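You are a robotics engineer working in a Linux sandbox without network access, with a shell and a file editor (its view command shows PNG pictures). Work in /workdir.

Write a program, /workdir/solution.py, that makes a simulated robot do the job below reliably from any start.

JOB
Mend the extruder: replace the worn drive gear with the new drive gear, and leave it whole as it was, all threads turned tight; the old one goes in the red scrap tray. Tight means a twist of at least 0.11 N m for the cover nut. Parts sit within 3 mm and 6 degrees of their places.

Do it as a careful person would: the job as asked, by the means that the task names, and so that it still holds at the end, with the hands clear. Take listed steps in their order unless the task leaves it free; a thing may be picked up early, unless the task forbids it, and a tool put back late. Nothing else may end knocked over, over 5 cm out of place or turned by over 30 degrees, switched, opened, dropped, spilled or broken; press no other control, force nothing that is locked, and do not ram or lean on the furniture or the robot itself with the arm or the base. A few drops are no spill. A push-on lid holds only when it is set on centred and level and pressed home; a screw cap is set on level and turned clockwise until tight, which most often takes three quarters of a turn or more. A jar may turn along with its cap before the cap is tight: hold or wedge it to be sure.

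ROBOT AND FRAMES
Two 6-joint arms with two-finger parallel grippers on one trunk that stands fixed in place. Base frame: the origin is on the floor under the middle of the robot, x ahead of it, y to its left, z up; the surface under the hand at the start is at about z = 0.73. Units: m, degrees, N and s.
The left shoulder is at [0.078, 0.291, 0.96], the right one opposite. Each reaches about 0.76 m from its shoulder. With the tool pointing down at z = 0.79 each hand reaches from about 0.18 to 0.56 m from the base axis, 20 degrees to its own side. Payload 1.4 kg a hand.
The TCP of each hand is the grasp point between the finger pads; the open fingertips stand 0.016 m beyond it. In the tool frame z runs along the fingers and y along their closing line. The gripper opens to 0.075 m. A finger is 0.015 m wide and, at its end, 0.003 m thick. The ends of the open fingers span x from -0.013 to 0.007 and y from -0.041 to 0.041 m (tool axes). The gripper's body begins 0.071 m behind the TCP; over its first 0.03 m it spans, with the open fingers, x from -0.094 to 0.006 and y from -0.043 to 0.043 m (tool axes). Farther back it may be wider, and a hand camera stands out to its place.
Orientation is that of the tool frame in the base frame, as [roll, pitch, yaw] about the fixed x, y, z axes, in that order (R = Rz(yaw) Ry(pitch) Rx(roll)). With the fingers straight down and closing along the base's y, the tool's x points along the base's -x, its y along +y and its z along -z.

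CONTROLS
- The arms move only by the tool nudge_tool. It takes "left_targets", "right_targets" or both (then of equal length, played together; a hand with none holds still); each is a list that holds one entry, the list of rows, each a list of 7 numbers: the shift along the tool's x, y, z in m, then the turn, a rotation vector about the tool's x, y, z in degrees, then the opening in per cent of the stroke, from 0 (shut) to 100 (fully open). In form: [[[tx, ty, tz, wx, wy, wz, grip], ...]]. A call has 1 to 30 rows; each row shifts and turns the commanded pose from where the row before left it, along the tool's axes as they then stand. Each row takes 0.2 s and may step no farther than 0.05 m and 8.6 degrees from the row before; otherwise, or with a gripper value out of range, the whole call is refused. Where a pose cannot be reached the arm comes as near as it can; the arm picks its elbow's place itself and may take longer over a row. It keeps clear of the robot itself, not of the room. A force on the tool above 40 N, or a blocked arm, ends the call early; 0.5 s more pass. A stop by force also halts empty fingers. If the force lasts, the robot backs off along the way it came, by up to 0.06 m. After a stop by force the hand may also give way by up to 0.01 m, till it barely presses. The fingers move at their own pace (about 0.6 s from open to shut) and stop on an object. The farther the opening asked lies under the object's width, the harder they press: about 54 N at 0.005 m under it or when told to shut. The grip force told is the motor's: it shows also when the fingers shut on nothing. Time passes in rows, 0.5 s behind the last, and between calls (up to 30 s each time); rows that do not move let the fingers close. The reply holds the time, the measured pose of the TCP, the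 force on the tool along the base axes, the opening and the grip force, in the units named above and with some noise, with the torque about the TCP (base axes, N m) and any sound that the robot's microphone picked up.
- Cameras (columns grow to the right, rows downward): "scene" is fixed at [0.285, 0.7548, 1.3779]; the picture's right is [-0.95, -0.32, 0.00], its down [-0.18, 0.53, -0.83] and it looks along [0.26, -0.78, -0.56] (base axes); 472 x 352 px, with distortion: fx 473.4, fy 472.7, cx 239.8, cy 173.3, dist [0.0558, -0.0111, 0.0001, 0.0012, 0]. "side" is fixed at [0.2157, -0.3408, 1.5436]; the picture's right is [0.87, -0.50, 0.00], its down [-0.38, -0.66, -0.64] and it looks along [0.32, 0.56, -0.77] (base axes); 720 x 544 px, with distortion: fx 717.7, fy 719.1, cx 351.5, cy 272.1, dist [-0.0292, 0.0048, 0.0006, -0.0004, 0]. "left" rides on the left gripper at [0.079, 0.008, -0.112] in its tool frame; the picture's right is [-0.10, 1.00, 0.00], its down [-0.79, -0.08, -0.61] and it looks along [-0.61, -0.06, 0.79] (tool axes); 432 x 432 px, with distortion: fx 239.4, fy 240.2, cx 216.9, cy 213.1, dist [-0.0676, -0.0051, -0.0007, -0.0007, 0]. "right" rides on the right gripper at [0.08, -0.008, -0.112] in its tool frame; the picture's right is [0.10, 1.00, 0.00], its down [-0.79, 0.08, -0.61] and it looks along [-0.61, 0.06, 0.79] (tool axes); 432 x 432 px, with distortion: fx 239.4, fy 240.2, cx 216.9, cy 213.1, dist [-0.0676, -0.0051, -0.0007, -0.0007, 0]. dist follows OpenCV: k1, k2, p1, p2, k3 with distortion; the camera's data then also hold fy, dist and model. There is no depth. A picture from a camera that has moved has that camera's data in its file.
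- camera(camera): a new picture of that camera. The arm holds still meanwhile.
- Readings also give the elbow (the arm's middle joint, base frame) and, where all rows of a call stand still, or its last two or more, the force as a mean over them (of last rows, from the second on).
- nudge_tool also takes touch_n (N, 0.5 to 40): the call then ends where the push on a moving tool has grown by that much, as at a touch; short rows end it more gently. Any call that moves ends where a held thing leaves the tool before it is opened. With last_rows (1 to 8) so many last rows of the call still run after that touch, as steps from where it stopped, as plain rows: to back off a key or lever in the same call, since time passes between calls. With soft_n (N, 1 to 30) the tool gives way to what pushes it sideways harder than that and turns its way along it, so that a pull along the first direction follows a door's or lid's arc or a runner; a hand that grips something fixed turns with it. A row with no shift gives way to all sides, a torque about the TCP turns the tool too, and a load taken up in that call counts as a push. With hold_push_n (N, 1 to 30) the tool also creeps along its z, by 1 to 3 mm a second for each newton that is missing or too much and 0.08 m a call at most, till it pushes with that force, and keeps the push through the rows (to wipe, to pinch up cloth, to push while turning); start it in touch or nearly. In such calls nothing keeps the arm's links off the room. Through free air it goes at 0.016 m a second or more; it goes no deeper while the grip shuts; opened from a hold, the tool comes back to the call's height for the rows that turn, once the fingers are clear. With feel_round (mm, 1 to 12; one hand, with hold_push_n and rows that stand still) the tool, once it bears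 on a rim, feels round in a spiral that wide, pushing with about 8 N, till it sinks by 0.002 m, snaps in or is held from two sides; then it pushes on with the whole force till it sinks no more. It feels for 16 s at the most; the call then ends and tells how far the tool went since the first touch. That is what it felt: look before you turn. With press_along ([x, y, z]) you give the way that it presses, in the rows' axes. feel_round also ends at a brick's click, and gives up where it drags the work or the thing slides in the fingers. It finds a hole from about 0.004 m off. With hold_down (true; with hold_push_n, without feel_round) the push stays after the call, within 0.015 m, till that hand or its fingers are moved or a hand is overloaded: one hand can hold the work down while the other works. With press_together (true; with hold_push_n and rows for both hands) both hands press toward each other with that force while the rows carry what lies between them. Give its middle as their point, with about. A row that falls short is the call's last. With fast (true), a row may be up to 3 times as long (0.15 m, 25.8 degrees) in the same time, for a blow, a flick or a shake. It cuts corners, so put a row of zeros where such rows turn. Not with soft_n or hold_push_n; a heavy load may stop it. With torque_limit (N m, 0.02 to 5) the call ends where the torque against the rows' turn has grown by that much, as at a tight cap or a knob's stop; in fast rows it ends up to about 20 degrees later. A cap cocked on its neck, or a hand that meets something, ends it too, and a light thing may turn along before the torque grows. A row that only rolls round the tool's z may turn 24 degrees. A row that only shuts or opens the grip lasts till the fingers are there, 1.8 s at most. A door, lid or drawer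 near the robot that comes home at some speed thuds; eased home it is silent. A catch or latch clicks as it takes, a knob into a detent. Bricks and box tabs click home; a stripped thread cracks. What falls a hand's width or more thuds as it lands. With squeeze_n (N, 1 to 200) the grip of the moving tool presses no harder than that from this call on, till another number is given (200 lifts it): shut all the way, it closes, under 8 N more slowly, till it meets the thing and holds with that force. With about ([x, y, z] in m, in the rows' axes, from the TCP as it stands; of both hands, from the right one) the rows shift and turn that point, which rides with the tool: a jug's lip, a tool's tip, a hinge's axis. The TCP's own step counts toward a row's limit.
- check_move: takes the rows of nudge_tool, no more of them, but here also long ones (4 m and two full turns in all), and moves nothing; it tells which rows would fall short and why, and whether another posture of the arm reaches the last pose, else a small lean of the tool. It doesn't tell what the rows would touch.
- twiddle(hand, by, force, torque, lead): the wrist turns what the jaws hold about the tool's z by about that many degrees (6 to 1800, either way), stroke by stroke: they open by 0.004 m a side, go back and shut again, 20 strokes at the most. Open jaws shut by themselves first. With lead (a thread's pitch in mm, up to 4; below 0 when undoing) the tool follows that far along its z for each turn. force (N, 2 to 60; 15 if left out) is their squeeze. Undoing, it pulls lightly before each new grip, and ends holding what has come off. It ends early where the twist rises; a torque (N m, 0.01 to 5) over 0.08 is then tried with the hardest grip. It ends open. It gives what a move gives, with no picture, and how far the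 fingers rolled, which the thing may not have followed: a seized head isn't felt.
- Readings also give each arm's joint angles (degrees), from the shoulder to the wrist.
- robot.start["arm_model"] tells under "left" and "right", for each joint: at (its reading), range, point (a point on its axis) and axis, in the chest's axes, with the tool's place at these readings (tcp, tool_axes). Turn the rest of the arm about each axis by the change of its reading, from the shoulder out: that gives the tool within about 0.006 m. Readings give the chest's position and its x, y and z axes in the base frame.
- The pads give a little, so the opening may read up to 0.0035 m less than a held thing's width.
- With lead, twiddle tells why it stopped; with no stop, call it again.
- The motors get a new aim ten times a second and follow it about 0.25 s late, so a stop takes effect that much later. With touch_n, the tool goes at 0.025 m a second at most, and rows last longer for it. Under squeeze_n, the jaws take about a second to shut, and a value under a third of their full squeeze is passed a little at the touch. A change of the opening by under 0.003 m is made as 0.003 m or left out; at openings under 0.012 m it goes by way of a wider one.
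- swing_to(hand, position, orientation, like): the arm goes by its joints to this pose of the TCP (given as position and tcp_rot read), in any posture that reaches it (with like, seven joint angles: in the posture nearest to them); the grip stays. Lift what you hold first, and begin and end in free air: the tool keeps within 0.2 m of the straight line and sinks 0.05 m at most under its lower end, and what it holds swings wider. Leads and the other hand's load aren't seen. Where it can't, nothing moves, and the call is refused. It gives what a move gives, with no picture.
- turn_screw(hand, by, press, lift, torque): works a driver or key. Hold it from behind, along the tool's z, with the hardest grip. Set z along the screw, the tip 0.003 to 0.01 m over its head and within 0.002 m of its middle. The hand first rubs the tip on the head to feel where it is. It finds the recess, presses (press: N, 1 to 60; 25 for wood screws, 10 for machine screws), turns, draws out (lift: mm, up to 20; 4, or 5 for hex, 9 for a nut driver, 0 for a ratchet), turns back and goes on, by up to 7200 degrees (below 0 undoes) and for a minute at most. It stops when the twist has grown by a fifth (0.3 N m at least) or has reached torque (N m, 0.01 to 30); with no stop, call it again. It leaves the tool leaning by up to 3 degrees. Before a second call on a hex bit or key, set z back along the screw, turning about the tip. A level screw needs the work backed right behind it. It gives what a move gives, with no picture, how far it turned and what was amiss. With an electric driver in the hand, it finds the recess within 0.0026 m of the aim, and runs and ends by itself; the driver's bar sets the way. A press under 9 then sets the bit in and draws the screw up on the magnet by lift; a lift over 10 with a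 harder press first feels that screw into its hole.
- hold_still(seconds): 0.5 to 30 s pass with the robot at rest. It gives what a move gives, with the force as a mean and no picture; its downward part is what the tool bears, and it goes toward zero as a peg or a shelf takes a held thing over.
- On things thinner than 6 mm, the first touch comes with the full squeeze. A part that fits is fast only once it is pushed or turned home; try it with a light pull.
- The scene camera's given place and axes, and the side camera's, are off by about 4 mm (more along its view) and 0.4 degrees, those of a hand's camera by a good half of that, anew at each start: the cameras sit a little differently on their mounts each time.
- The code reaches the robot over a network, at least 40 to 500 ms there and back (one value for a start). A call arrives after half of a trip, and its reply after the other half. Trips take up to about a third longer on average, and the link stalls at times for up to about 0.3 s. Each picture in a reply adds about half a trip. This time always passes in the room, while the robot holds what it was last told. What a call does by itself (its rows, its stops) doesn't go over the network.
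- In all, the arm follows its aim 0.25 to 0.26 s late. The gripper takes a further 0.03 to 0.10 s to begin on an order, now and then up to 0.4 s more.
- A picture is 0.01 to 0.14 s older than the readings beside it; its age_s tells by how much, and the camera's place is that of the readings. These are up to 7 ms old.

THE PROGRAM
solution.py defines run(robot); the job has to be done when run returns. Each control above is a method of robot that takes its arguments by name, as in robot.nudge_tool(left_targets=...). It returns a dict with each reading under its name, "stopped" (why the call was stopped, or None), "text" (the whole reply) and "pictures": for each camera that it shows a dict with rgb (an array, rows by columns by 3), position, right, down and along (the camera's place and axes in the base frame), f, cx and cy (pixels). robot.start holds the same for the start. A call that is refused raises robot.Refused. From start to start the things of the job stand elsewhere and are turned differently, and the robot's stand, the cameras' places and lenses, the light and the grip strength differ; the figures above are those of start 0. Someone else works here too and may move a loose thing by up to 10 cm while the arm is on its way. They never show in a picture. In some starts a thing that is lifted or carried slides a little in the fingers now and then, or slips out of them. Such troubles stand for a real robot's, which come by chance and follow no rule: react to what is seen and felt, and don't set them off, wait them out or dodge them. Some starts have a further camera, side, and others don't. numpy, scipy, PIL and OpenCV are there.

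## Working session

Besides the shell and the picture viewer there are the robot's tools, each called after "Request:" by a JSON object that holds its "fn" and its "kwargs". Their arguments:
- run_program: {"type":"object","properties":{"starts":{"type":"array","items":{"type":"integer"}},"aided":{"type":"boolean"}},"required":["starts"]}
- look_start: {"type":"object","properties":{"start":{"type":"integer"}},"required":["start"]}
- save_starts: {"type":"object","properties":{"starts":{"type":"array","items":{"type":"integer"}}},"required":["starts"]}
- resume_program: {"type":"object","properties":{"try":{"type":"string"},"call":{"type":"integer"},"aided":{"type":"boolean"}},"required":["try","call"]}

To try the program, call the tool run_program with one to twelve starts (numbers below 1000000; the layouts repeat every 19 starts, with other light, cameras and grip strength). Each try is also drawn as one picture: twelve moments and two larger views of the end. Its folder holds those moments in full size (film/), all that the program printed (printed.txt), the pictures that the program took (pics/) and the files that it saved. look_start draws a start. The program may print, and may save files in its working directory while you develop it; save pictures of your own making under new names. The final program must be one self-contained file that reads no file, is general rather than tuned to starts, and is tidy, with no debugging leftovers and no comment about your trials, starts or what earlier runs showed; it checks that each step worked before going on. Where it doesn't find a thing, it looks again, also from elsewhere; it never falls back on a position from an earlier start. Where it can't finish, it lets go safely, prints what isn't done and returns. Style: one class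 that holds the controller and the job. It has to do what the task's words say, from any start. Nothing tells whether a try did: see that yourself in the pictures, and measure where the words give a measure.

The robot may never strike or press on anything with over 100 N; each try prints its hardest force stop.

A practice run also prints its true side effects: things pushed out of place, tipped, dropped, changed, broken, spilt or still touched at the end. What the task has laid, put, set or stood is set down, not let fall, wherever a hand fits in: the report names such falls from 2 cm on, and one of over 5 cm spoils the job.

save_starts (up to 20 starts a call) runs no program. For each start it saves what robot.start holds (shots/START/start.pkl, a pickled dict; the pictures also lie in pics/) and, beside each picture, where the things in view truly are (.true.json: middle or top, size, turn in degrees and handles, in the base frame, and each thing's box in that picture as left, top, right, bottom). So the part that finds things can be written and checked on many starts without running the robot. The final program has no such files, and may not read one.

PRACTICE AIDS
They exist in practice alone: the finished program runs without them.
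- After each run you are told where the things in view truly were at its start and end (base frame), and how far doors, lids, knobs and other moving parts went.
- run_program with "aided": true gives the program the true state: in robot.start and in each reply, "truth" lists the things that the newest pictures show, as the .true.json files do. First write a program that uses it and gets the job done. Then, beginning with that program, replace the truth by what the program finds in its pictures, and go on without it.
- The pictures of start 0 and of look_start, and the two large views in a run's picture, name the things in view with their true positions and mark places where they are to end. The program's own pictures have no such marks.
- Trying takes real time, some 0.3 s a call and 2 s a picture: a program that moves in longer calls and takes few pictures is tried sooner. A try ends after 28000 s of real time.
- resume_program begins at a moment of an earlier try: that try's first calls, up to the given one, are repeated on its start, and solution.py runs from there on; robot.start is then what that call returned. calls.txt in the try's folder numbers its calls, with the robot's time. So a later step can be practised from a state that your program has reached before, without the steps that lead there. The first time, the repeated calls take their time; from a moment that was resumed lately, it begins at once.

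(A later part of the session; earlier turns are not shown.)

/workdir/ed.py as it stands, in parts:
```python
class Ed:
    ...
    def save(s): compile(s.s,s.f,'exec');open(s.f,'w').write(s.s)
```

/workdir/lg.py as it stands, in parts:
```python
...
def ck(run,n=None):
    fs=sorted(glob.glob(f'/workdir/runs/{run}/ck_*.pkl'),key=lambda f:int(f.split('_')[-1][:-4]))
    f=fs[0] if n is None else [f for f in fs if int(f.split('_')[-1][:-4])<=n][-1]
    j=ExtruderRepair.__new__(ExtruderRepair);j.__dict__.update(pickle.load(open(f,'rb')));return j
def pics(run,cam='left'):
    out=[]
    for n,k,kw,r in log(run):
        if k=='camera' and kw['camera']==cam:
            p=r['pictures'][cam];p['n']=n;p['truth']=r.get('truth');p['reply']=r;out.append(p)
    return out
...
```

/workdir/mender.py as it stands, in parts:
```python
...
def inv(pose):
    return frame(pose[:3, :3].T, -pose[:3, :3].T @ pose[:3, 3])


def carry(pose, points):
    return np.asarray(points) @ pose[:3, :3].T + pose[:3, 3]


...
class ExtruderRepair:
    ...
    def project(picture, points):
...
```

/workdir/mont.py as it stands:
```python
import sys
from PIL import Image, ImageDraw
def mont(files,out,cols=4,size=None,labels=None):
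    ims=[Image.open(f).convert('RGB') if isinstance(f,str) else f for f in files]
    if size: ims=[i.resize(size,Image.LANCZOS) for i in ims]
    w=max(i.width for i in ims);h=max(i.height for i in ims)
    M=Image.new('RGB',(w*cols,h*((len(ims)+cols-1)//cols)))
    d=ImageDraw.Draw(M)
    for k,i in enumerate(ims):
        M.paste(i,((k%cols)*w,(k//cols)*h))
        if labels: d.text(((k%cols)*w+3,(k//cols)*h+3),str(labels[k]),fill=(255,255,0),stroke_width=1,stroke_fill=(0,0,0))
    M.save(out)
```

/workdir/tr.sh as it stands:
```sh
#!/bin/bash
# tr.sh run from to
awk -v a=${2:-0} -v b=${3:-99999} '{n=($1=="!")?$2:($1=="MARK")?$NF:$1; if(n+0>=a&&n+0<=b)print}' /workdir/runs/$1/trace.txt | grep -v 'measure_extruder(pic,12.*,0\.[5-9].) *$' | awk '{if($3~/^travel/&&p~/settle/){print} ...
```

```bash
cd /workdir && cat harness.py 2>/dev/null | head -200; cat lg.py; cat v2.py; cat w1.py; ls runs/039_start51 | head -30; nproc; free -g
```

```text
"development harness: tracing, logging, checkpoints"
import pickle,os,sys,time,traceback
import numpy as np
import mender
from mender import *
np.set_printoptions(precision=1,suppress=True,linewidth=220)
class Tap:
    def __init__(s,robot): s.r=robot;s.n=0;s.start=robot.start;s.Refused=robot.Refused;s.f=open('log.pkl','wb');s.truth={};s.pending=None
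    def flush(s):
        if s.pending:
            n,k,kw,r=s.pending
            r=dict(r);r['pictures']={c:{a:b for a,b in p.items() if a not in ('edges',*COLOURS)} for c,p in r.get('pictures',{}).items()}
            pickle.dump((n,k,kw,r),s.f);s.f.flush();s.pending=None
    def __getattr__(s,k):
        f=getattr(s.r,k)
        def g(**kw):
            s.flush();r=f(**kw);s.n+=1;s.pending=(s.n,k,kw,r)
            if k=='camera': s.truth=r.get('truth') or []
            odd=[l for l in r['text'].split('\n') if l and not l.startswith(('left_','right_','chest','clock','left joints','right joints','truth'))]
            if k!='camera' and (odd or r['stopped']): print('      !',s.n,r['stopped'],' | '.join(odd)[:300])
            return r
        return g
def short(j,x):
    if isinstance(x,SimpleNamespace): return getattr(x,'name','tray')
    if isinstance(x,dict): return 'pic'
    if isinstance(x,np.ndarray) and x.shape==(4,4):
        T=x if j.extruder is None or x[2,3]<400 else inv(j.extruder)@x
        return '<%.1f %.1f %.1f y%.0f t%.0f>'%(*T[:3,3],yaw_of(T),min(tilt_of(T),180-tilt_of(T)))
    if isinstance(x,(tuple,list)): return '('+','.join(short(j,y) for y in x[:6])+')'
    if isinstance(x,(float,np.floating)): return '%.2f'%x
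    if callable(x): return 'fn'
    return str(x)
DEPTH=[0]
def state(j):
    r=j.last;s=short(j,j.tool())+' w%.1f g%.0f'%(r['left_width']*1e3,r['left_gripper_force'])+' F'+str(np.array(r['left_ft_force']))+' Mz%.2f'%r['left_moment'][2]
    if j.holding:
        p=j.holding;s+=' part'+short(j,j.tool()@p.held)+' held'+str(p.held[:3,3])+' q%.2f'%p.quality
    return s
NAMES={'feed wheel':'feed wheel','cover':'extruder cover','worn gear':'worn drive gear','new gear':'new drive gear'}
def true_of(j,part):
    T=j.robot.truth;body=[t for t in T if t['name']=='extruder body']
    c=[t for t in T if t['name']==NAMES.get(part.name,'cover nut') and 'centre' in t]
    if not c: return ''
    me=(j.tool()@part.held if part.place=='hand' else part.pose if part.pose is not None else np.eye(4))[:3,3]
    t=min(c,key=lambda t:np.linalg.norm(np.array(t['centre'])*1e3-me))
    return ' TRUE %s y%.0f t%.0f'%(np.array(t['centre'])*1e3,t['yaw'],t['tilt'])+(' body %s t%.0f'%(np.array(body[0]['centre'])*1e3,body[0]['tilt']) if body else '')
def trace(cls,name,enter=False,extra=None):
    f=getattr(cls,name)
    def g(j,*a,**k):
        head=lambda:'%4d %4.0f '%(j.robot.n,j.last['clock'])+' '*DEPTH[0]+name+'('+','.join(short(j,x) for x in a if not isinstance(x,list))+')'
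        if enter: print(head())
        DEPTH[0]+=1
        try: r=f(j,*a,**k)
        finally: DEPTH[0]-=1
        if not enter or r is not None and not callable(r): print(head(),'->',short(j,r) if r is not None else '',extra(j,a,r) if extra else '')
        return r
    setattr(cls,name,g)
def mark(j,name):
    st={k:v for k,v in j.__dict__.items() if k!='robot'};st['_n']=j.robot.n;pickle.dump(st,open(f'ck_{j.robot.n}.pkl','wb'));print('MARK',name,'call',j.robot.n)
def checkpoint(cls,name):
    f=getattr(cls,name)
    def g(j,part,*a):
        mark(j,name+' '+short(j,part));return f(j,part,*a)
    setattr(cls,name,g)
def note(j,a,r):
    p=a[0];p.setdefault('fits',[]).append(('extruder',r,j.path_shapes,[(q.name,q.place) for q in j.parts]));return ''
def note_load(j,a,r):
    a[0].setdefault('fits',[]).append(('load',inv(j.mount)@a[1].held,a[1].shapes,a[1].quality));return 'held'+str(a[1].held[:3,3])+' raw'+str((j.mount@[f for f in a[0]['fits'] if f[0]=='raw'][-1][1])[:3,3])+' q%.2f'%a[1].quality
def note_loose(j,a,r):
    if a[1].pose is None: return 'q%.2f'%a[1].quality
    a[0].setdefault('fits',[]).append(('loose',inv(a[0]['eye'])@a[1].pose,a[1].shapes,a[1].quality));return str(carry(a[1].pose,a[1].shapes[0][1]))+short(j,a[1].pose)+' q%.2f'%a[1].quality+true_of(j,a[1])
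def note_fit(f):
    def g(j,picture,*a,**k):
        r=f(j,picture,*a,**k);picture.setdefault('fits',[]).append(('raw',r[0],a[1].shapes,r[1]));return r
    return g
def instrument(X):
    X.fit_part=note_fit(X.fit_part)
    S=lambda j,a,r:state(j)
    for n in('survey','set_on','take_off','scrap','put_on','calibrate','park','fetch','pick_up','tip_over','unscrew','lift_off','offer','drive_home','catch_thread','screw_down','tighten','pull','set_down','let_go','reach_seat','find','inspect','press_home','slide_home','withdraw','find_extruder'):
        if hasattr(X,n): trace(X,n,True)
    for n in('travel','settle','glide','stroke','close_on'): trace(X,n,extra=S)
    trace(X,'sight',extra=lambda j,a,r:state(j)+' rest'+str(j.rest*[1,1,1,57.3,57.3,57.3])+(true_of(j,j.holding) if j.holding else ''))
    trace(X,'measure_extruder',extra=note);trace(X,'follow_load',extra=note_load);trace(X,'measure_loose',extra=note_loose)
    trace(X,'spot_tray',extra=lambda j,a,r:(str(r.pose[:3,3])+str(r.half*2)) if r else '')
    trace(X,'rescale',extra=lambda j,a,r:'size %.2f'%a[0].shapes[0][2][0])
    for n in('upside_down','spot_extruder','spot_coloured','spot_steel','sees_scrap'): trace(X,n)
    trace(X,'choose_spot',extra=lambda j,a,r:str(a[1].spot)+' E'+str(j.extruder[:3,3])+' lean%d'%j.lean+' off'+str(np.degrees(j.offsets))+str(j.fingers[:3,3]))
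    f=X.do
    def do(j,step,part):
        mark(j,step+' '+short(j,part));return f(j,step,part)
    X.do=do
def upgrade(j):
    for p in j.parts:
        if not hasattr(p,'mirages'): p.mirages=[];p.doubted=False
    if not hasattr(j,'lean'): j.lean=20;j.knobs=[*j.nuts,j.wheel]
    for p in j.nuts:
        if len(p.shapes)==1: p.shapes=NUT
    if len(j.cover.shapes)==1: j.cover.shapes=j.cover.shapes+COVER[1:]
def go(robot,resume=None,main=None):
    out=sys.stdout;sys.stdout=open('trace.txt','w',buffering=1)
    X=ExtruderRepair;instrument(X);t=Tap(robot)
    if resume is None: j=X(t);print('mount',gap(j.mount,j.given_mount)*[1,1,1,57.3,57.3,57.3])
    else:
        j=X.__new__(X);st=pickle.load(open('/workdir/runs/'+resume,'rb'));j.__dict__.update(st);j.robot=t;t.n=st['_n'];upgrade(j)
    try: (main or X.run)(j)
    except Exception: traceback.print_exc(file=sys.stdout)
    t.flush();print('cpu',time.process_time(),'clock',j.last['clock']);sys.stdout=out
    print(''.join(l for l in open('trace.txt') if l.startswith(('Trying','Stopped','The ','Traceback','cpu'))))
import pickle,glob,numpy as np,cv2
from types import SimpleNamespace
from mender import *
from PIL import Image,ImageDraw
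from mont import mont
np.set_printoptions(precision=2,suppress=True,linewidth=200)
def log(run):
    f=open(f'/workdir/runs/{run}/log.pkl','rb');out=[]
    while True:
        try: out.append(pickle.load(f))
        except EOFError: return out
def ck(run,n=None):
    fs=sorted(glob.glob(f'/workdir/runs/{run}/ck_*.pkl'),key=lambda f:int(f.split('_')[-1][:-4]))
    f=fs[0] if n is None else [f for f in fs if int(f.split('_')[-1][:-4])<=n][-1]
    j=ExtruderRepair.__new__(ExtruderRepair);j.__dict__.update(pickle.load(open(f,'rb')));return j
def pics(run,cam='left'):
    out=[]
    for n,k,kw,r in log(run):
        if k=='camera' and kw['camera']==cam:
            p=r['pictures'][cam];p['n']=n;p['truth']=r.get('truth');p['reply']=r;out.append(p)
    return out
def draw(j,p,items,half=(55,45),z=5,gamma=.75,c=None):
    "items: (pose in camera,shapes,colour)"
    U=[]
    for T,sh,col in items:
        P,D=j.visible_edges(T,sh,p['hand'],1.0);U.append((j.project(p,carry(T,P)),col))
    if c is None: c=np.median(U[0][0],0) if len(U[0][0]) else (216,190)
    crop=[int(c[0]-half[0]),int(c[1]-half[1]),int(c[0]+half[0]),int(c[1]+half[1])]
    im=Image.fromarray((255*(p['rgb']/255.)**gamma).astype(np.uint8)).crop(crop);im=im.resize((int(im.width*z),int(im.height*z)),Image.BICUBIC);d=ImageDraw.Draw(im)
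    for u,col in U:
        for x,y in (u+.5-crop[:2])*z: d.ellipse([x-.7,y-.7,x+.7,y+.7],fill=col)
    return im.rotate(180)
def overlay(j,p,**k):
    items=[]
    for f in p.get('fits',[]):
        if f[0] in('load','loose'): items.insert(0,(f[1],f[2],'lime'))
    e=[f for f in p.get('fits',[]) if f[0]=='extruder']
    if e:
        pl=dict(e[-1][3]);items.append((e[-1][1][0],COVER[:1]+BODY[:1] if pl['cover']=='seat' else BODY+e[-1][2],'cyan'))
    return draw(j,p,items,**k) if items else Image.fromarray(p['rgb']).rotate(180)
"v2.py run:n,run:n ... : overlays with raw fits"
import sys
from lg import *
ims=[];half=tuple(map(int,sys.argv[2].split(','))) if len(sys.argv)>2 else (70,60)
items=[x.split(':') for x in sys.argv[1].split(',')];c=2 if len(items)<=4 else 3;cache={}
for run,n in items:
    n=int(n);j=ck(run,n)
    if run not in cache: cache[run]={p['n']:p for p in pics(run)}
    p=cache[run][n];F=p.get('fits',[]);raw=sorted([f for f in F if f[0]=='raw'],key=lambda f:-f[3])[:1]
    it=[(f[1],f[2],'lime') for f in F if f[0] in('load','loose')]+[(f[1],f[2],'red') for f in raw]
    im=draw(j,p,it,half=half,z=1200/c/half[0]/2) if it else Image.fromarray(p['rgb']).rotate(180)
    ImageDraw.Draw(im).text((4,4),f'{run}:{n} raw q '+' '.join('%.2f'%f[3] for f in raw),fill='yellow');ims.append(im)
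W=max(i.width for i in ims);H=max(i.height for i in ims);m=Image.new('RGB',(W*c,H*((len(ims)+c-1)//c)))
for k,i in enumerate(ims): m.paste(i,(k%c*W,k//c*H))
m.save('pics/v.png')
import sys
from lg import *
run=sys.argv[1];a,b=int(sys.argv[2]),int(sys.argv[3])
for n,k,kw,r in log(run):
    if a<=n<=b and k!='camera':
        T=r.get('truth') or []
        s=' | '.join('%s %s y%.0f t%.0f'%(t['name'][-4:],np.array(t['centre'])*1e3,t['yaw'],t['tilt']) for t in T if t['name'] in('cover nut','extruder body') and 'centre' in t)
        print(n,k[:3],'M',r['left_moment'],'F',r['left_ft_force'],s)
calls.txt
ck_0.pkl
ck_100.pkl
ck_116.pkl
ck_15.pkl
ck_160.pkl
ck_30.pkl
ck_61.pkl
film
film.png
log.pkl
pics
printed.txt
solution.py
trace.txt
2
               total        used        free      shared  buff/cache   available
Mem:               3           0           1           0           2           3
Swap:              0           0           0
```

```bash
cd /workdir && export OMP_NUM_THREADS=1 OPENBLAS_NUM_THREADS=1 && for s in 50 51 52 53 54 55 56 57 58 59 60 61; do echo "== $s"; grep -E '^(Trying|Stopped|The )' runs/039_start$s/trace.txt | cut -c1-150; done; python3 - <<'E'
import pickle,numpy as np
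R=pickle.load(open('x4.pkl','rb'))
fr=[];fa=[]
for run,n,name,h,true,tilt,dz,dacross,res,d,mv,ray in R:
    m=(dz+mv[2])/2/h
    (fr if true/h>0.35 else fa).append((m,dz/h,mv[2]/h,true/h,run,n,name,res))
fr.sort();fa.sort()
print(len(fr),len(fa))
for x in fr[:8]: print('free',np.round(x[:4],2),x[4:])
for x in fa[-8:]: print('fast',np.round(x[:4],2),x[4:])
E
```

```text
== 50
The drops are planned at [np.int64(4), np.int64(8), np.int64(10)]
The drop of cover at call 108 row 12 of 17
Trying again: the cover is not where it should be.
The drop of cover nut 1 at call 205 row 9 of 16
Trying again: the cover nut 1 is not where it should be.
Trying again: the cover nut 1 is not where it should be.
Stopped: the cover nut 1 is not to be found. Not done: put on the cover nut 1, put on the cover nut 2, put on the feed wheel
== 51
The drops are planned at [np.int64(5), np.int64(6), np.int64(7)]
The drop of worn gear at call 125 row 4 of 10
Trying again: the worn gear is not where it should be.
Trying again: the worn gear is not where it should be.
Stopped: the new gear is not to be found. Not done: put on the new gear, put on the cover, put on the cover nut 1, put on the cover nut 2, put on the 
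== 52
The drops are planned at [np.int64(1), np.int64(8), np.int64(10)]
The drop of feed wheel at call 25 row 12 of 17
Trying again: the feed wheel is not where it should be.
The drop of cover nut 1 at call 178 row 8 of 14
Trying again: the cover nut 1 is not where it should be.
The drop of feed wheel at call 299 row 7 of 16
Trying again: the feed wheel is not where it should be.
The extruder is mended.
== 53
The drops are planned at [np.int64(1), np.int64(5), np.int64(10)]
The drop of feed wheel at call 25 row 11 of 17
Trying again: the feed wheel is not where it should be.
The drop of worn gear at call 121 row 4 of 10
Trying again: the worn gear is not where it should be.
Trying again: the worn gear is not where it should be.
Stopped: the new gear is not to be found. Not done: put on the new gear, put on the cover, put on the cover nut 1, put on the cover nut 2, put on the 
== 54
The drops are planned at [np.int64(3), np.int64(7), np.int64(8)]
The drop of cover nut 2 at call 95 row 11 of 20
Trying again: the cover nut 2 is not where it should be.
The drop of cover at call 155 row 7 of 16
Trying again: the cover is not where it should be.
The drop of cover nut 1 at call 179 row 5 of 16
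Trying again: the cover nut 1 is not where it should be.
The extruder is mended.
== 55
The drops are planned at [np.int64(1), np.int64(2), np.int64(9)]
The drop of feed wheel at call 27 row 5 of 17
Trying again: the feed wheel is not where it should be.
The drop of cover nut 1 at call 62 row 7 of 18
Trying again: the cover nut 1 is not where it should be.
Trying again: the cover nut 1 lies the other way round.
Trying again: the cover nut 1 lies the other way round.
Trying again: the cover nut 1 lies the other way round.
Trying again: the cover nut 1 lies the other way round.
Trying again: the cover nut 1 lies the other way round.
Trying again: the cover nut 1 lies the other way round.
Trying again: the cover nut 1 lies the other way round.
Trying again: the cover nut 1 lies the other way round.
Trying again: the cover nut 1 lies the other way round.
The drop of cover nut 2 at call 507 row 6 of 14
Trying again: the cover nut 2 is not where it should be.
The extruder is mended.
== 56
The drops are planned at [np.int64(1), np.int64(5), np.int64(10)]
The drop of feed wheel at call 27 row 11 of 17
Trying again: the feed wheel is not where it should be.
The drop of worn gear at call 121 row 6 of 14
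Trying again: the worn gear is not where it should be.
Stopped: the new gear is not to be found. Not done: put on the new gear, put on the cover, put on the cover nut 1, put on the cover nut 2, put on the 
== 57
The drops are planned at [np.int64(3), np.int64(9), np.int64(10)]
The drop of cover nut 2 at call 87 row 4 of 19
Trying again: the cover nut 2 is not where it should be.
Trying again: the cover is not where it should be.
Trying again: the cover nut 1 is not where it should be.
Trying again: the cover nut 1 lies the other way round.
Trying again: the cover nut 1 lies the other way round.
Trying again: the cover nut 1 lies the other way round.
Trying again: the cover nut 1 lies the other way round.
Trying again: the cover nut 1 lies the other way round.
Trying again: the cover nut 1 lies the other way round.
Trying again: the cover nut 1 lies the other way round.
The drop of cover nut 2 at call 367 row 13 of 23
Trying again: the cover nut 2 is not where it should be.
Trying again: the cover nut 2 is not where it should be.
The drop of feed wheel at call 477 row 12 of 20
Trying again: the feed wheel is not where it should be.
Trying again: the feed wheel lies the other way round.
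Trying again: the feed wheel lies the other way round.
Trying again: the feed wheel lies the other way round.
Trying again: the feed wheel lies the other way round.
Trying again: the feed wheel lies the other way round.
Trying again: the feed wheel lies the other way round.
Trying again: the feed wheel lies the other way round.
Trying again: the feed wheel lies the other way round.
Trying again: the feed wheel lies the other way round.
Stopped: too many attempts. Not done: put on the feed wheel
== 58
The drops are planned at [np.int64(4), np.int64(5), np.int64(7)]
The drop of cover at call 99 row 9 of 19
Trying again: the cover is not where it should be.
The drop of worn gear at call 115 row 5 of 16
Trying again: the worn gear is not where it should be.
Trying again: the new gear is not where it should be.
Trying again: the new gear is not where it should be.
Trying again: the new gear is not where it should be.
Trying again: the new gear is not where it should be.
Trying again: the new gear is not where it should be.
Trying again: the new gear is not where it should be.
Trying again: the new gear is not where it should be.
Trying again: the new gear is not where it should be.
Trying again: the new gear is not where it should be.
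Trying again: the new gear is not where it should be.
Stopped: too many attempts. Not done: put on the new gear, put on the cover, put on the cover nut 1, put on the cover nut 2, put on the feed wheel
== 59
The drops are planned at [np.int64(4), np.int64(8), np.int64(10)]
The drop of cover at call 99 row 8 of 18
Trying again: the cover is not where it should be.
The drop of cover nut 1 at call 176 row 11 of 16
Trying again: the cover nut 1 is not where it should be.
The drop of feed wheel at call 282 row 4 of 16
Trying again: the feed wheel is not where it should be.
The extruder is mended.
== 60
The drops are planned at [np.int64(2), np.int64(3), np.int64(7)]
The drop of cover nut 1 at call 57 row 7 of 18
Trying again: the cover nut 1 is not where it should be.
The drop of cover nut 2 at call 97 row 4 of 15
Trying again: the cover nut 2 is not where it should be.
The drop of cover at call 191 row 8 of 16
Trying again: the cover is not where it should be.
The extruder is mended.
== 61
The drops are planned at [np.int64(5), np.int64(8), np.int64(9)]
The drop of worn gear at call 124 row 5 of 11
Trying again: the worn gear is not where it should be.
The drop of cover nut 1 at call 249 row 6 of 16
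Trying again: the cover nut 1 is not where it should be.
The drop of cover nut 2 at call 305 row 12 of 19
Trying again: the cover nut 2 is not where it should be.
The extruder is mended.
169 130
free [0.27 0.26 0.29 0.44] ('031_start8', 74, 'nut 1', False)
free [0.5  0.43 0.57 0.43] ('034_start23', 302, 'nut 2', True)
free [0.57 0.53 0.61 0.56] ('034_start31', 53, 'nut 1', True)
free [0.6  0.42 0.78 0.78] ('034_start32', 102, 'nut 2', True)
free [0.62 0.58 0.66 0.67] ('035_start31', 87, 'nut 2', True)
free [0.62 0.34 0.9  0.86] ('039_start57', 202, 'nut 1', False)
free [0.62 0.53 0.71 0.57] ('031_start13', 253, 'nut 2', True)
free [0.63 0.62 0.64 0.67] ('034_start28', 102, 'nut 2', True)
fast [0.16 0.17 0.15 0.  ] ('034_start17', 237, 'nut 2', False)
fast [ 0.18  0.21  0.14 -0.14] ('034_start14', 217, 'nut 1', False)
fast [0.18 0.16 0.21 0.  ] ('034_start28', 195, 'nut 1', False)
fast [0.19 0.09 0.3  0.  ] ('031_start18', 236, 'nut 2', False)
fast [0.2  0.13 0.27 0.14] ('039_start54', 330, 'nut 2', False)
fast [0.21 0.03 0.4  0.  ] ('034_start3', 244, 'nut 2', False)
fast [0.32 0.43 0.2  0.  ] ('031_start7', 231, 'nut 2', True)
fast [ 0.45  0.74  0.15 -0.2 ] ('035_start33', 305, 'wheel', True)
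```

```bash
cd /workdir && export OMP_NUM_THREADS=1 OPENBLAS_NUM_THREADS=1 && for a in "51 124 140" "53 120 136" "56 120 134" "58 114 128" "61 123 140"; do set -- $a; echo "=== $1"; W=190 ./tr.sh 039_start$1 $2 $3 | sed -f F.sed | grep -vE 'follow_load|travel|settle|upside' | cut -c1-190; done
```

```text
=== 51
 124 392 sight(0.30) -> (pic,True) <-0.2 3.2 10.4 y-90 t24> w13.6 g42  
 124 392 rescale(worn gear,0.78) -> size 7.54
 125 399 glide(<-0.1 4.0 54.5 y-90 t25>,2.50) -> <0.0 3.0 55.9 y-90 t25> w13.6 g42  part<0.2 -1.0 29.9 y6 t0> held[ 7.2 -0.3 25.3] q0.62
 126 403 find(worn gear)
 126 403 inspect(worn gear,[522.7 28.1 745.4])
 128 408 measure_loose(pic,worn gear,26,3,0.55) -> True [496.6 38.1 837.6]<-34.7 -35.2 23.4 y2 t14> q0.55 TRUE [573. -10. 747.] y-144 t90 
 128 408 inspect(worn gear,[522.7 28.1 745.4]) -> True 
 128 408 scrap(worn gear)
 128 408 fetch(worn gear)
 128 408 pick_up(worn gear,[498.3 39.2 855.3],None)
 130 415 measure_loose(pic,worn gear,24,3) -> True [492.2 46.4 839.6]<-39.4 -27.3 25.4 y1 t11> q0.44 TRUE [573. -10. 747.] y-144 t90 
 132 419 measure_loose(pic,worn gear,8,3) -> False [492.2 46.4 839.6]<-39.4 -27.3 25.4 y1 t11> q0.18 TRUE [573. -10. 747.] y-144 t90 
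 134 423 find(worn gear)
 134 423 inspect(worn gear,[492.2 46.4 745.4])
 136 427 measure_loose(pic,worn gear,26,3,0.55) -> False [492.2 46.4 839.6]<-39.4 -27.3 25.4 y1 t11> q0.02 TRUE [573. -10. 747.] y-144 t90 
 136 427 inspect(worn gear,[492.2 46.4 745.4]) -> False 
 139 435 spot_tray(pic) -> tray [ 566.8 -111. 745.4][99.2 78.9]
 139 435 sees_scrap(pic) -> False 
=== 53
 120 377 sight(0.30) -> (pic,True) <0.4 3.2 7.8 y-90 t20> w13.7 g33  
 120 377 rescale(worn gear,-0.03) -> size 7.50
 121 384 glide(<-0.1 2.8 53.8 y-90 t20>,2.50) -> <1.5 2.8 56.6 y-90 t20> w13.7 g33  part<1.8 0.0 31.4 y8 t0> held[ 5.8 0.2 24.8] q0.56
 ! 122 None heard: thud
 122 388 find(worn gear)
 122 388 inspect(worn gear,[508.4 22.3 743.9])
 124 392 measure_loose(pic,worn gear,26,3,0.55) -> False [508.4 22.3 861.7]<-18.6 -53.7 48.8 y25 t2> q0.33 TRUE [482. -39. 747.] y-173 t90 
 124 392 inspect(worn gear,[508.4 22.3 743.9]) -> False 
 127 400 spot_tray(pic) -> tray [576.3 -75.6 743.9][ 79.1 100.1]
 127 400 sees_scrap(pic) -> False 
 129 404 spot_steel(pic,worn gear) -> ([438.2 72.3 743.9],[521.3 58.1 787.9],[526.1 110.3 787.9],[614.6 455.4 734.9]) 
 129 404 inspect(worn gear,[438.2 72.3 743.9])
 131 413 measure_loose(pic,worn gear,26,3,0.55) -> True [438.6 73.4 750.3]<-88.5 -2.6 -62.6 y-0 t0> q0.72 TRUE [482. -39. 747.] y-173 t90 
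 131 413 inspect(worn gear,[438.2 72.3 743.9]) -> True 
 131 413 scrap(worn gear)
 131 413 fetch(worn gear)
 131 413 pick_up(worn gear,[438.6 73.4 767.8],None)
 133 419 measure_loose(pic,worn gear,24,3) -> True [439.3 72.7 749.7]<-87.8 -3.3 -63.1 y-0 t0> q0.73 TRUE [482. -39. 747.] y-173 t90 
 135 423 measure_loose(pic,worn gear,8,3) -> True [440.2 71.8 748.9]<-86.9 -4.2 -64.0 y-0 t0> q0.69
 136 425 close_on(worn gear,<-86.9 -4.2 -64.0 y-0 t0>) -> <-90.9 -1.3 -37.0 y-31 t20> w13.7 g34 
=== 56
 120 346 sight(0.30) -> (pic,True) <0.3 3.2 9.2 y-90 t19> w13.7 g37  
 120 346 rescale(worn gear,-0.02) -> size 7.50
 121 352 glide(<0.2 3.4 54.6 y-90 t19>,2.50) -> <0.7 4.0 54.3 y-90 t19> w13.7 g37  part<0.5 0.6 28.2 y0 t0> held[ 5.5 0.1 25.7] q0.58
 122 356 find(worn gear)
 122 356 inspect(worn gear,[506.8 45.7 787.8])
 124 360 measure_loose(pic,worn gear,26,3,0.55) -> False [506.8 45.7 864.3]<-21.5 -34.7 51.6 y41 t9> q0.55 TRUE [463. 52. 747.] y-88 t90 
 124 360 inspect(worn gear,[506.8 45.7 787.8]) -> False 
 127 366 spot_tray(pic) -> tray [550.2 -65.6 743.8][99. 77.4]
 127 366 sees_scrap(pic) -> False 
 129 370 spot_steel(pic,worn gear) -> ([ 442.6 -115.1 743.8],[523. 63.9 787.8],[464.6 51.9 743.8],[497.2 -86. 747.8]) 
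 129 370 inspect(worn gear,[ 442.6 -115.1 743.8])
 131 379 measure_loose(pic,worn gear,26,3,0.55) -> True [ 445.4 -118.4 753.5]<-82.3 -200.0 -59.3 y0 t0> q0.78
 131 379 inspect(worn gear,[ 442.6 -115.1 743.8]) -> True 
 131 379 scrap(worn gear)
 131 379 fetch(worn gear)
 131 379 pick_up(worn gear,[ 445.4 -118.4 771. ],None)
 133 384 measure_loose(pic,worn gear,24,3) -> True [ 444.6 -119.5 753.9]<-83.1 -201.2 -58.9 y0 t0> q0.78
=== 58
 114 319 sight(0.30) -> (pic,True) <0.0 3.9 11.1 y-89 t20> w13.8 g57  
 114 319 rescale(worn gear,0.68) -> size 7.53
 115 325 glide(<0.2 3.9 56.1 y-90 t20>,2.50) -> <-0.3 4.1 53.7 y-90 t20> w13.8 g57  part<-0.7 0.2 26.1 y-1 t0> held[ 5.8 -0.3 27.3] q0.43
 116 328 find(worn gear)
 116 328 inspect(worn gear,[515.9 156. 787.2])
 118 331 measure_loose(pic,worn gear,26,3,0.55) -> False [515.9 156. 862.5]<-10.0 -18.3 50.3 y20 t6> q0.50 TRUE [534. 171. 801.] y-89 t110 
 118 331 inspect(worn gear,[515.9 156. 787.2]) -> False 
 121 339 spot_tray(pic) -> tray [550.7 49.8 743.2][78.6 97.8]
 123 342 spot_tray(pic) -> tray [551.1 50.5 743.2][79.2 97.7]
 125 344 spot_tray(pic) -> tray [551.2 50.6 743.2][79. 97.7]
 125 344 sees_scrap(pic) -> False 
 127 348 spot_steel(pic,worn gear) -> ([443.2 -30. 743.2],[422.3 143.9 743.2],[496.4 42. 747.2]) 
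 127 348 inspect(worn gear,[443.2 -30. 743.2])
=== 61
 123 352 sight(0.30) -> (pic,True) <0.7 2.4 11.1 y-90 t20> w13.9 g34  
 123 352 rescale(worn gear,0.00) -> size 7.50
 124 358 glide(<0.7 2.4 56.6 y-90 t20>,2.50) -> <-0.7 2.9 54.6 y-90 t20> w13.9 g34  part<-1.5 0.5 26.5 y0 t0> held[ 7.4 -0.6 27.2] q0.27
 125 362 find(worn gear)
 125 362 inspect(worn gear,[513.8 30.6 743.4])
 127 366 measure_loose(pic,worn gear,26,3,0.55) -> False [513.8 30.6 862.3]<-11.9 -46.9 49.9 y18 t2> q0.41 TRUE [429. -7. 747.] y-73 t0 
 127 366 inspect(worn gear,[513.8 30.6 743.4]) -> False 
 130 374 spot_tray(pic) -> tray [601.6 -48.7 743.4][101.3 79.5]
 130 374 sees_scrap(pic) -> False 
 132 378 spot_steel(pic,worn gear) -> ([431.1 -7.2 743.4],[525.6 65.1 787.4],[415.1 87.4 734.4],[430.1 64.7 743.4],[429.5 111. 743.4]) 
 132 378 inspect(worn gear,[431.1 -7.2 743.4])
 134 386 measure_loose(pic,worn gear,26,3,0.55) -> True [428.3 -12.3 750. ]<-97.7 -89.9 -62.4 y-0 t0> q0.80 TRUE [429. -7. 747.] y-73 t0 
 134 386 inspect(worn gear,[431.1 -7.2 743.4]) -> True 
 134 386 scrap(worn gear)
 134 386 fetch(worn gear)
 134 386 pick_up(worn gear,[428.3 -12.3 767.5],None)
 136 393 measure_loose(pic,worn gear,24,3) -> True [428.8 -11.6 750.1]<-97.2 -89.3 -62.4 y-0 t0> q0.85 TRUE [429. -7. 747.] y-73 t0 
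 138 396 measure_loose(pic,worn gear,8,3) -> True [427.5 -11.1 751.5]<-98.5 -88.7 -60.9 y-0 t0> q0.89 TRUE [429. -7. 747.] y-73 t0 
 140 400 measure_loose(pic,worn gear,8,3) -> True [427.4 -10.8 751.5]<-98.5 -88.5 -61.0 y-0 t1> q0.91 TRUE [429. -7. 747.] y-73 t0 
```

```bash
cd /workdir && export OMP_NUM_THREADS=1 OPENBLAS_NUM_THREADS=1 && cat > y1.py <<'E'
"y1.py run:n,... : whole pictures with the true place of steel parts"
import sys
from lg import *
items=[x.split(':') for x in sys.argv[1].split(',')];c=3;ims=[];cache={}
for run,n in items:
    n=int(n);j=ck(run,n)
    if run not in cache: cache[run]={p['n']:p for p in pics(run)}
    p=cache[run][n];im=Image.fromarray(p['rgb']);d=ImageDraw.Draw(im)
    for t in p['truth'] or []:
        if t['name'] in('worn drive gear','cover nut') and 'centre' in t:
            u=j.project(p,carry(inv(p['eye']),np.array(t['centre'])*1e3));d.ellipse([*(u-28),*(u+28)],outline='lime')
    im=im.rotate(180);ImageDraw.Draw(im).text((4,4),f'{run}:{n}',fill='yellow');ims.append(im)
m=Image.new('RGB',(432*c,432*((len(ims)+c-1)//c)))
for k,i in enumerate(ims): m.paste(i,(k%c*432,k//c*432))
m.save('pics/v.png')
E
grep -nE 'spot_steel' runs/039_start5[0168]/trace.txt | cut -c1-200; python3 y1.py 039_start53:129,039_start56:129,039_start56:124,039_start58:118,039_start58:127,039_start51:128
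```

```text
runs/039_start50/trace.txt:418: 211  618  spot_steel(pic,cover nut 1) -> ([356.7 127.6 736.4]) 
runs/039_start50/trace.txt:480: 248  736  spot_steel(pic,cover nut 1) -> ([345.4  79.8 736.4]) 
runs/039_start50/trace.txt:522: 273  813      spot_steel(pic,cover nut 1) -> ([362.6 131.  736.4]) 
runs/039_start50/trace.txt:528: 277  833      spot_steel(pic,cover nut 1) -> ([491.3  52.4 745.4],[357.4 130.2 736.4]) 
runs/039_start50/trace.txt:538: 283  859      spot_steel(pic,cover nut 1) -> ([678.5 -78.7 736.4],[524.1 -76.7 745.4],[493.   94.2 745.4],[359.6 128.8 736.4]) 
runs/039_start50/trace.txt:550: 289  890      spot_steel(pic,cover nut 1) -> ([361.7 136.8 736.4]) 
runs/039_start50/trace.txt:551: 290  890      spot_steel(pic,cover nut 1) -> () 
runs/039_start50/trace.txt:552: 291  890      spot_steel(pic,cover nut 1) -> ([361.   42.6 736.4]) 
runs/039_start51/trace.txt:258: 141  440  spot_steel(pic,worn gear) -> ([430.9 108.5 745.4],[529.  110.1 789.4],[597.2 -63.5 749.4],[578.5 -15.  745.4]) 
runs/039_start56/trace.txt:253: 129  370  spot_steel(pic,worn gear) -> ([ 442.6 -115.1  743.8],[523.   63.9 787.8],[464.6  51.9 743.8],[497.2 -86.  747.8]) 
runs/039_start58/trace.txt:246: 127  348  spot_steel(pic,worn gear) -> ([443.2 -30.  743.2],[422.3 143.9 743.2],[496.4  42.  747.2]) 
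```

View /workdir/pics/v.png

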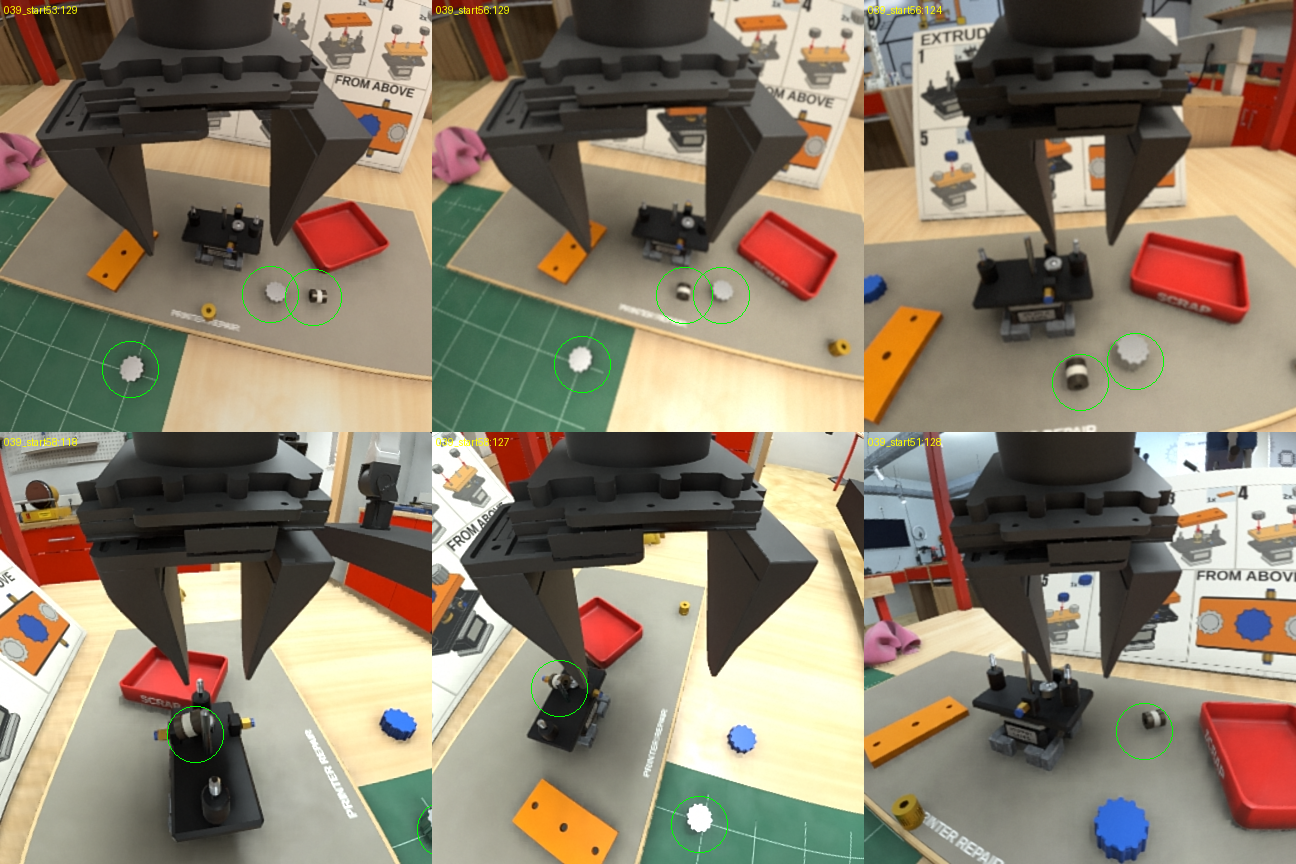

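```bash
cd /workdir && export OMP_NUM_THREADS=1 OPENBLAS_NUM_THREADS=1 && W=200 ./tr.sh 039_start55 62 150 | sed -f F.sed | grep -vE 'follow_load|settle|glide|set_down|let_go' | cut -c1-175 | head -90
```

```text
 62 188 sight(1) -> (pic,True) <-1.2 32.7 42.9 y45 t21> w21.1 g56  part<-0.5 34.0 21.4 y-17 t1> held[ 6.4 -0.2 20.5] q0.80  TRUE [526. 
 62 188 pull(cover nut 1,9) -> True 
 62 188 park(cover nut 1)
 ! 63 None heard: thud
 63 191 find(cover nut 1)
 63 191 inspect(cover nut 1,[418. 136. 744.3])
 64 195 travel(<-109.5 56.1 -13.0 y-25 t20>,41,False) -> <-109.5 55.1 -9.6 y-25 t20> w41.0 g0 
 65 195 measure_loose(pic,cover nut 1,26,3,0.55) -> False [418. 136. 863.1]<-106.8 54.6 49.2 y-65 t3> q0.31 TRUE [373. 136. 737.] y-103 t180 
 65 195 inspect(cover nut 1,[418. 136. 744.3]) -> False 
 66 200 travel(<-109.5 55.1 72.0 y-25 t20>,75,False) -> <-111.3 55.7 69.0 y-25 t20> w75.1 g0 
 67 203 travel(<-105.8 52.7 94.7 y-75 t0>,75,False) -> <-105.2 53.4 96.2 y-75 t1> w75.1 g0 
 68 203 spot_steel(pic,cover nut 1) -> ([372.7 140.1 735.3],[499.4 104.3 744.3],[539.5 -63.1 744.3],[546.5 -83.3 748.3]) 
 68 203 inspect(cover nut 1,[372.7 140.1 735.3])
 69 218 travel(<-154.6 60.8 -22.0 y-28 t20>,41,False) -> <-153.1 58.8 -20.2 y-28 t20> w41.0 g0 
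 70 218 measure_loose(pic,cover nut 1,26,3,0.55) -> True [369.5 139.4 737.9]<-154.8 58.5 -76.0 y-1 t0> q0.79 TRUE [373. 136. 737.] y-103 t180 
 70 218 upside_down(pic,cover nut 1) -> True 
 70 218 inspect(cover nut 1,[372.7 140.1 735.3]) -> True 
 70 218 take_off(cover nut 1)
MARK take_off cover nut 2 call 70
 70 218 take_off(cover nut 2)
 70 218 lift_off(cover nut 2)
 70 218 reach_seat(cover nut 2)
 71 227 travel(<-2.9 -33.3 52.0 y-31 t20>,36,True) -> <-2.5 -33.6 53.3 y-31 t20> w36.0 g0 
 72 227 sight(0.20) -> (pic,True) <-3.5 -33.1 53.5 y-31 t20> w36.0 g0  
 74 231 sight(0.20) -> (pic,True) <-4.1 -32.8 25.3 y-31 t20> w36.0 g0  
 76 235 sight(0.20) -> (pic,True) <-3.6 -32.3 26.4 y-30 t20> w36.0 g0  
 77 238 close_on(cover nut 2,<0.0 -35.0 8.0 y0 t0>) -> <-4.0 -32.4 26.9 y-30 t20> w21.4 g55 
 78 238 sight(0.30) -> (pic,True) <-4.0 -32.8 26.9 y-31 t20> w21.4 g55  
 78 238 rescale(cover nut 2,2.64) -> size 11.71
 78 238 unscrew(cover nut 2)
 79 242 stroke(cover nut 2,-85,25,12) -> True <-2.9 -37.4 30.0 y24 t20> w21.4 g55 
 80 247 stroke(cover nut 2,-85,25,5.50) -> True <-3.0 -37.9 30.5 y24 t20> w21.1 g34 
 81 251 stroke(cover nut 2,-85,25,5.50) -> True <-1.9 -36.7 25.7 y24 t20> w21.4 g42 
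 82 255 stroke(cover nut 2,-85,25,5.50) -> True <-3.1 -37.7 30.6 y24 t20> w21.4 g34 
 83 260 stroke(cover nut 2,-85,25,5.50) -> True <-4.0 -38.5 30.9 y24 t20> w21.1 g36 
 84 264 stroke(cover nut 2,-85,25,5.50) -> True <-1.5 -36.9 31.4 y24 t20> w21.4 g34 
 85 268 stroke(cover nut 2,-85,25,5.50) -> True <-2.2 -36.3 31.3 y25 t20> w21.4 g34 
 86 273 stroke(cover nut 2,-85,25,5.50) -> True <-2.9 -37.9 30.6 y24 t20> w21.1 g34 
 87 277 stroke(cover nut 2,-85,25,5.50) -> True <-3.3 -37.7 31.5 y24 t20> w21.4 g34 
 88 282 stroke(cover nut 2,-85,25,5.50) -> True <-2.4 -37.0 32.8 y24 t20> w21.4 g34 
 89 286 stroke(cover nut 2,-85,25,5.50) -> True <-2.6 -37.0 32.5 y24 t20> w21.1 g37 
 90 290 stroke(cover nut 2,-85,25,5.50) -> True <-2.6 -37.6 34.1 y24 t20> w21.4 g34 
 91 294 stroke(cover nut 2,-85,25,5.50) -> True <-2.9 -37.6 31.3 y24 t20> w21.4 g34 
 92 298 stroke(cover nut 2,-85,25,5.50) -> True <-1.8 -37.5 32.6 y24 t20> w21.1 g34 
 93 302 stroke(cover nut 2,-85,25,5.50) -> True <-2.1 -37.1 31.3 y24 t20> w21.6 g34 
 94 306 stroke(cover nut 2,-85,25,5.50) -> True <-3.5 -37.9 33.5 y24 t20> w21.4 g34 
 95 310 stroke(cover nut 2,-85,25,5.50) -> True <-3.0 -38.3 34.8 y24 t20> w21.1 g35 
 96 314 stroke(cover nut 2,-85,25,5.50) -> True <-2.5 -37.1 34.1 y24 t20> w21.4 g34 
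 97 319 stroke(cover nut 2,-85,25,5.50) -> True <-3.0 -37.4 33.9 y24 t20> w21.4 g34 
 98 323 stroke(cover nut 2,-85,-71.00,5.50) -> True <-0.8 -33.4 34.8 y-72 t20> w21.1 g34 
 99 326 stroke(cover nut 2,-85.00,25.00,12) -> True <-3.0 -37.2 36.0 y24 t20> w21.4 g56 
 100 327 close_on(cover nut 2,<0.0 -35.0 12.5 y0 t0>) -> <-3.0 -36.8 35.5 y24 t20> w21.4 g56 
 101 327 sight(0.30) -> (pic,True) <-2.1 -34.2 35.2 y24 t19> w21.4 g56  
 101 327 pull(cover nut 2,9)
 102 327 sight(1) -> (pic,True) <-0.8 -36.5 32.5 y25 t21> w21.4 g56  part<-0.7 -35.1 12.2 y5 t3> held[ 6.4 0.5 19.2] q0.60  TRUE [526. 
 104 332 sight(1) -> (pic,True) <-2.4 -34.2 43.5 y24 t19> w21.4 g56  part<-2.0 -33.9 22.4 y1 t0> held[ 6.4 0.2 20.1] q0.75  TRUE [525.
 104 332 pull(cover nut 2,9) -> True 
 104 332 park(cover nut 2)
 105 339 travel(<-41.7 -104.2 -27.9 y-38 t19>,None,True) -> <-42.0 -104.2 -27.9 y-38 t19> w21.4 g56  part<-41.5 -104.6 -49.0 y-61 t0> held[ 6.4 0.2 20.1] q0.75
MARK take_off cover call 109
 109 348 take_off(cover)
 109 348 lift_off(cover)
 109 348 reach_seat(cover)
 110 355 travel(<0.0 3.4 41.8 y-90 t20>,57,True) -> <0.6 3.3 42.7 y-90 t20> w57.4 g0 
 111 355 sight(0.20) -> (pic,True) <0.4 5.7 43.2 y-90 t20> w57.4 g0  
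 113 359 sight(0.20) -> (pic,True) <0.4 2.4 17.7 y-90 t20> w57.4 g0  
 114 362 close_on(cover,<0.0 0.0 0.0 y0 t0>) -> <-0.6 2.7 18.2 y-90 t20> w43.0 g54 
 115 362 sight(0.30) -> (pic,True) <-1.3 2.7 18.3 y-89 t20> w43.0 g54  
 115 362 rescale(cover,-0.19) -> size 21.97
 116 367 park(cover)
 117 374 travel(<-41.1 121.0 -30.5 y-14 t20>,None,True) -> <-40.5 120.0 -29.9 y-14 t20> w43.0 g54  part<-38.1 119.3 -48.5 y76 t0> held[ 3.8 0.1 18.3] q0.87
MARK scrap worn gear call 121
 121 382 scrap(worn gear)
 122 387 travel(<-2.4 2.4 50.0 y-45 t20>,75,False) -> <-0.9 3.2 52.2 y-45 t20> w75.1 g0 
 123 387 measure_extruder(pic,14,(3,3,3,1,1,2)) -> (<-6.2 -50.8 170.1 y-124 t57>,0.52) 
 123 387 measure_extruder(pic,14,(3,3,3,1,1,2)) -> (<-6.2 -50.9 170.2 y-124 t57>,0.39) 
 123 387 lift_off(worn gear)
 123 387 reach_seat(worn gear)
 124 393 travel(<0.0 3.4 32.5 y-90 t20>,28,True) -> <1.5 3.8 33.4 y-90 t20> w28.4 g0 
 125 393 sight(0.20) -> (pic,True) <0.7 4.8 34.0 y-89 t20> w28.4 g0  
 127 398 sight(0.20) -> (pic,True) <-0.4 4.4 7.7 y-90 t20> w28.4 g0  
 128 400 close_on(worn gear,<0.0 0.0 -17.0 y0 t0>) -> <-0.9 4.6 6.9 y-90 t20> w13.7 g56 
 129 400 sight(0.30) -> (pic,True) <-0.8 4.5 6.7 y-90 t20> w13.7 g56  
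 129 400 rescale(worn gear,-0.32) -> size 7.48
 131 411 travel(<-67.3 -100.7 94.7 y-90 t30>,None,False) -> <-70.8 -100.1 89.7 y-90 t29> w13.7 g56  part<-70.7 -108.9 67.5 y2 t10> held[ 3.3 0.2 23.7] q0.59
 132 411 spot_tray(pic) -> tray [ 578.6 -125.6 744.3][78.6 97.8]
 133 418 travel(<38.4 -187.5 -6.7 y-39 t40>,None,True) -> <36.6 -188.0 -9.7 y-40 t40> w13.7 g56  part<46.2 -195.7 -30.1 y57 t20> held[ 3.5 0.2 23.6] q1.00
 134 418 spot_tray(pic) -> tray [ 595.3 -134.1 744.3][ 95.2 115.2]
 139 434 travel(<41.4 -189.8 72.0 y-39 t41>,75,False) -> <35.3 -184.4 56.2 y-39 t39> w74.7 g0 
 140 438 travel(<-14.6 -153.4 94.7 y-40 t30>,75,False) -> <-15.9 -150.0 91.6 y-40 t29> w74.7 g0 
```

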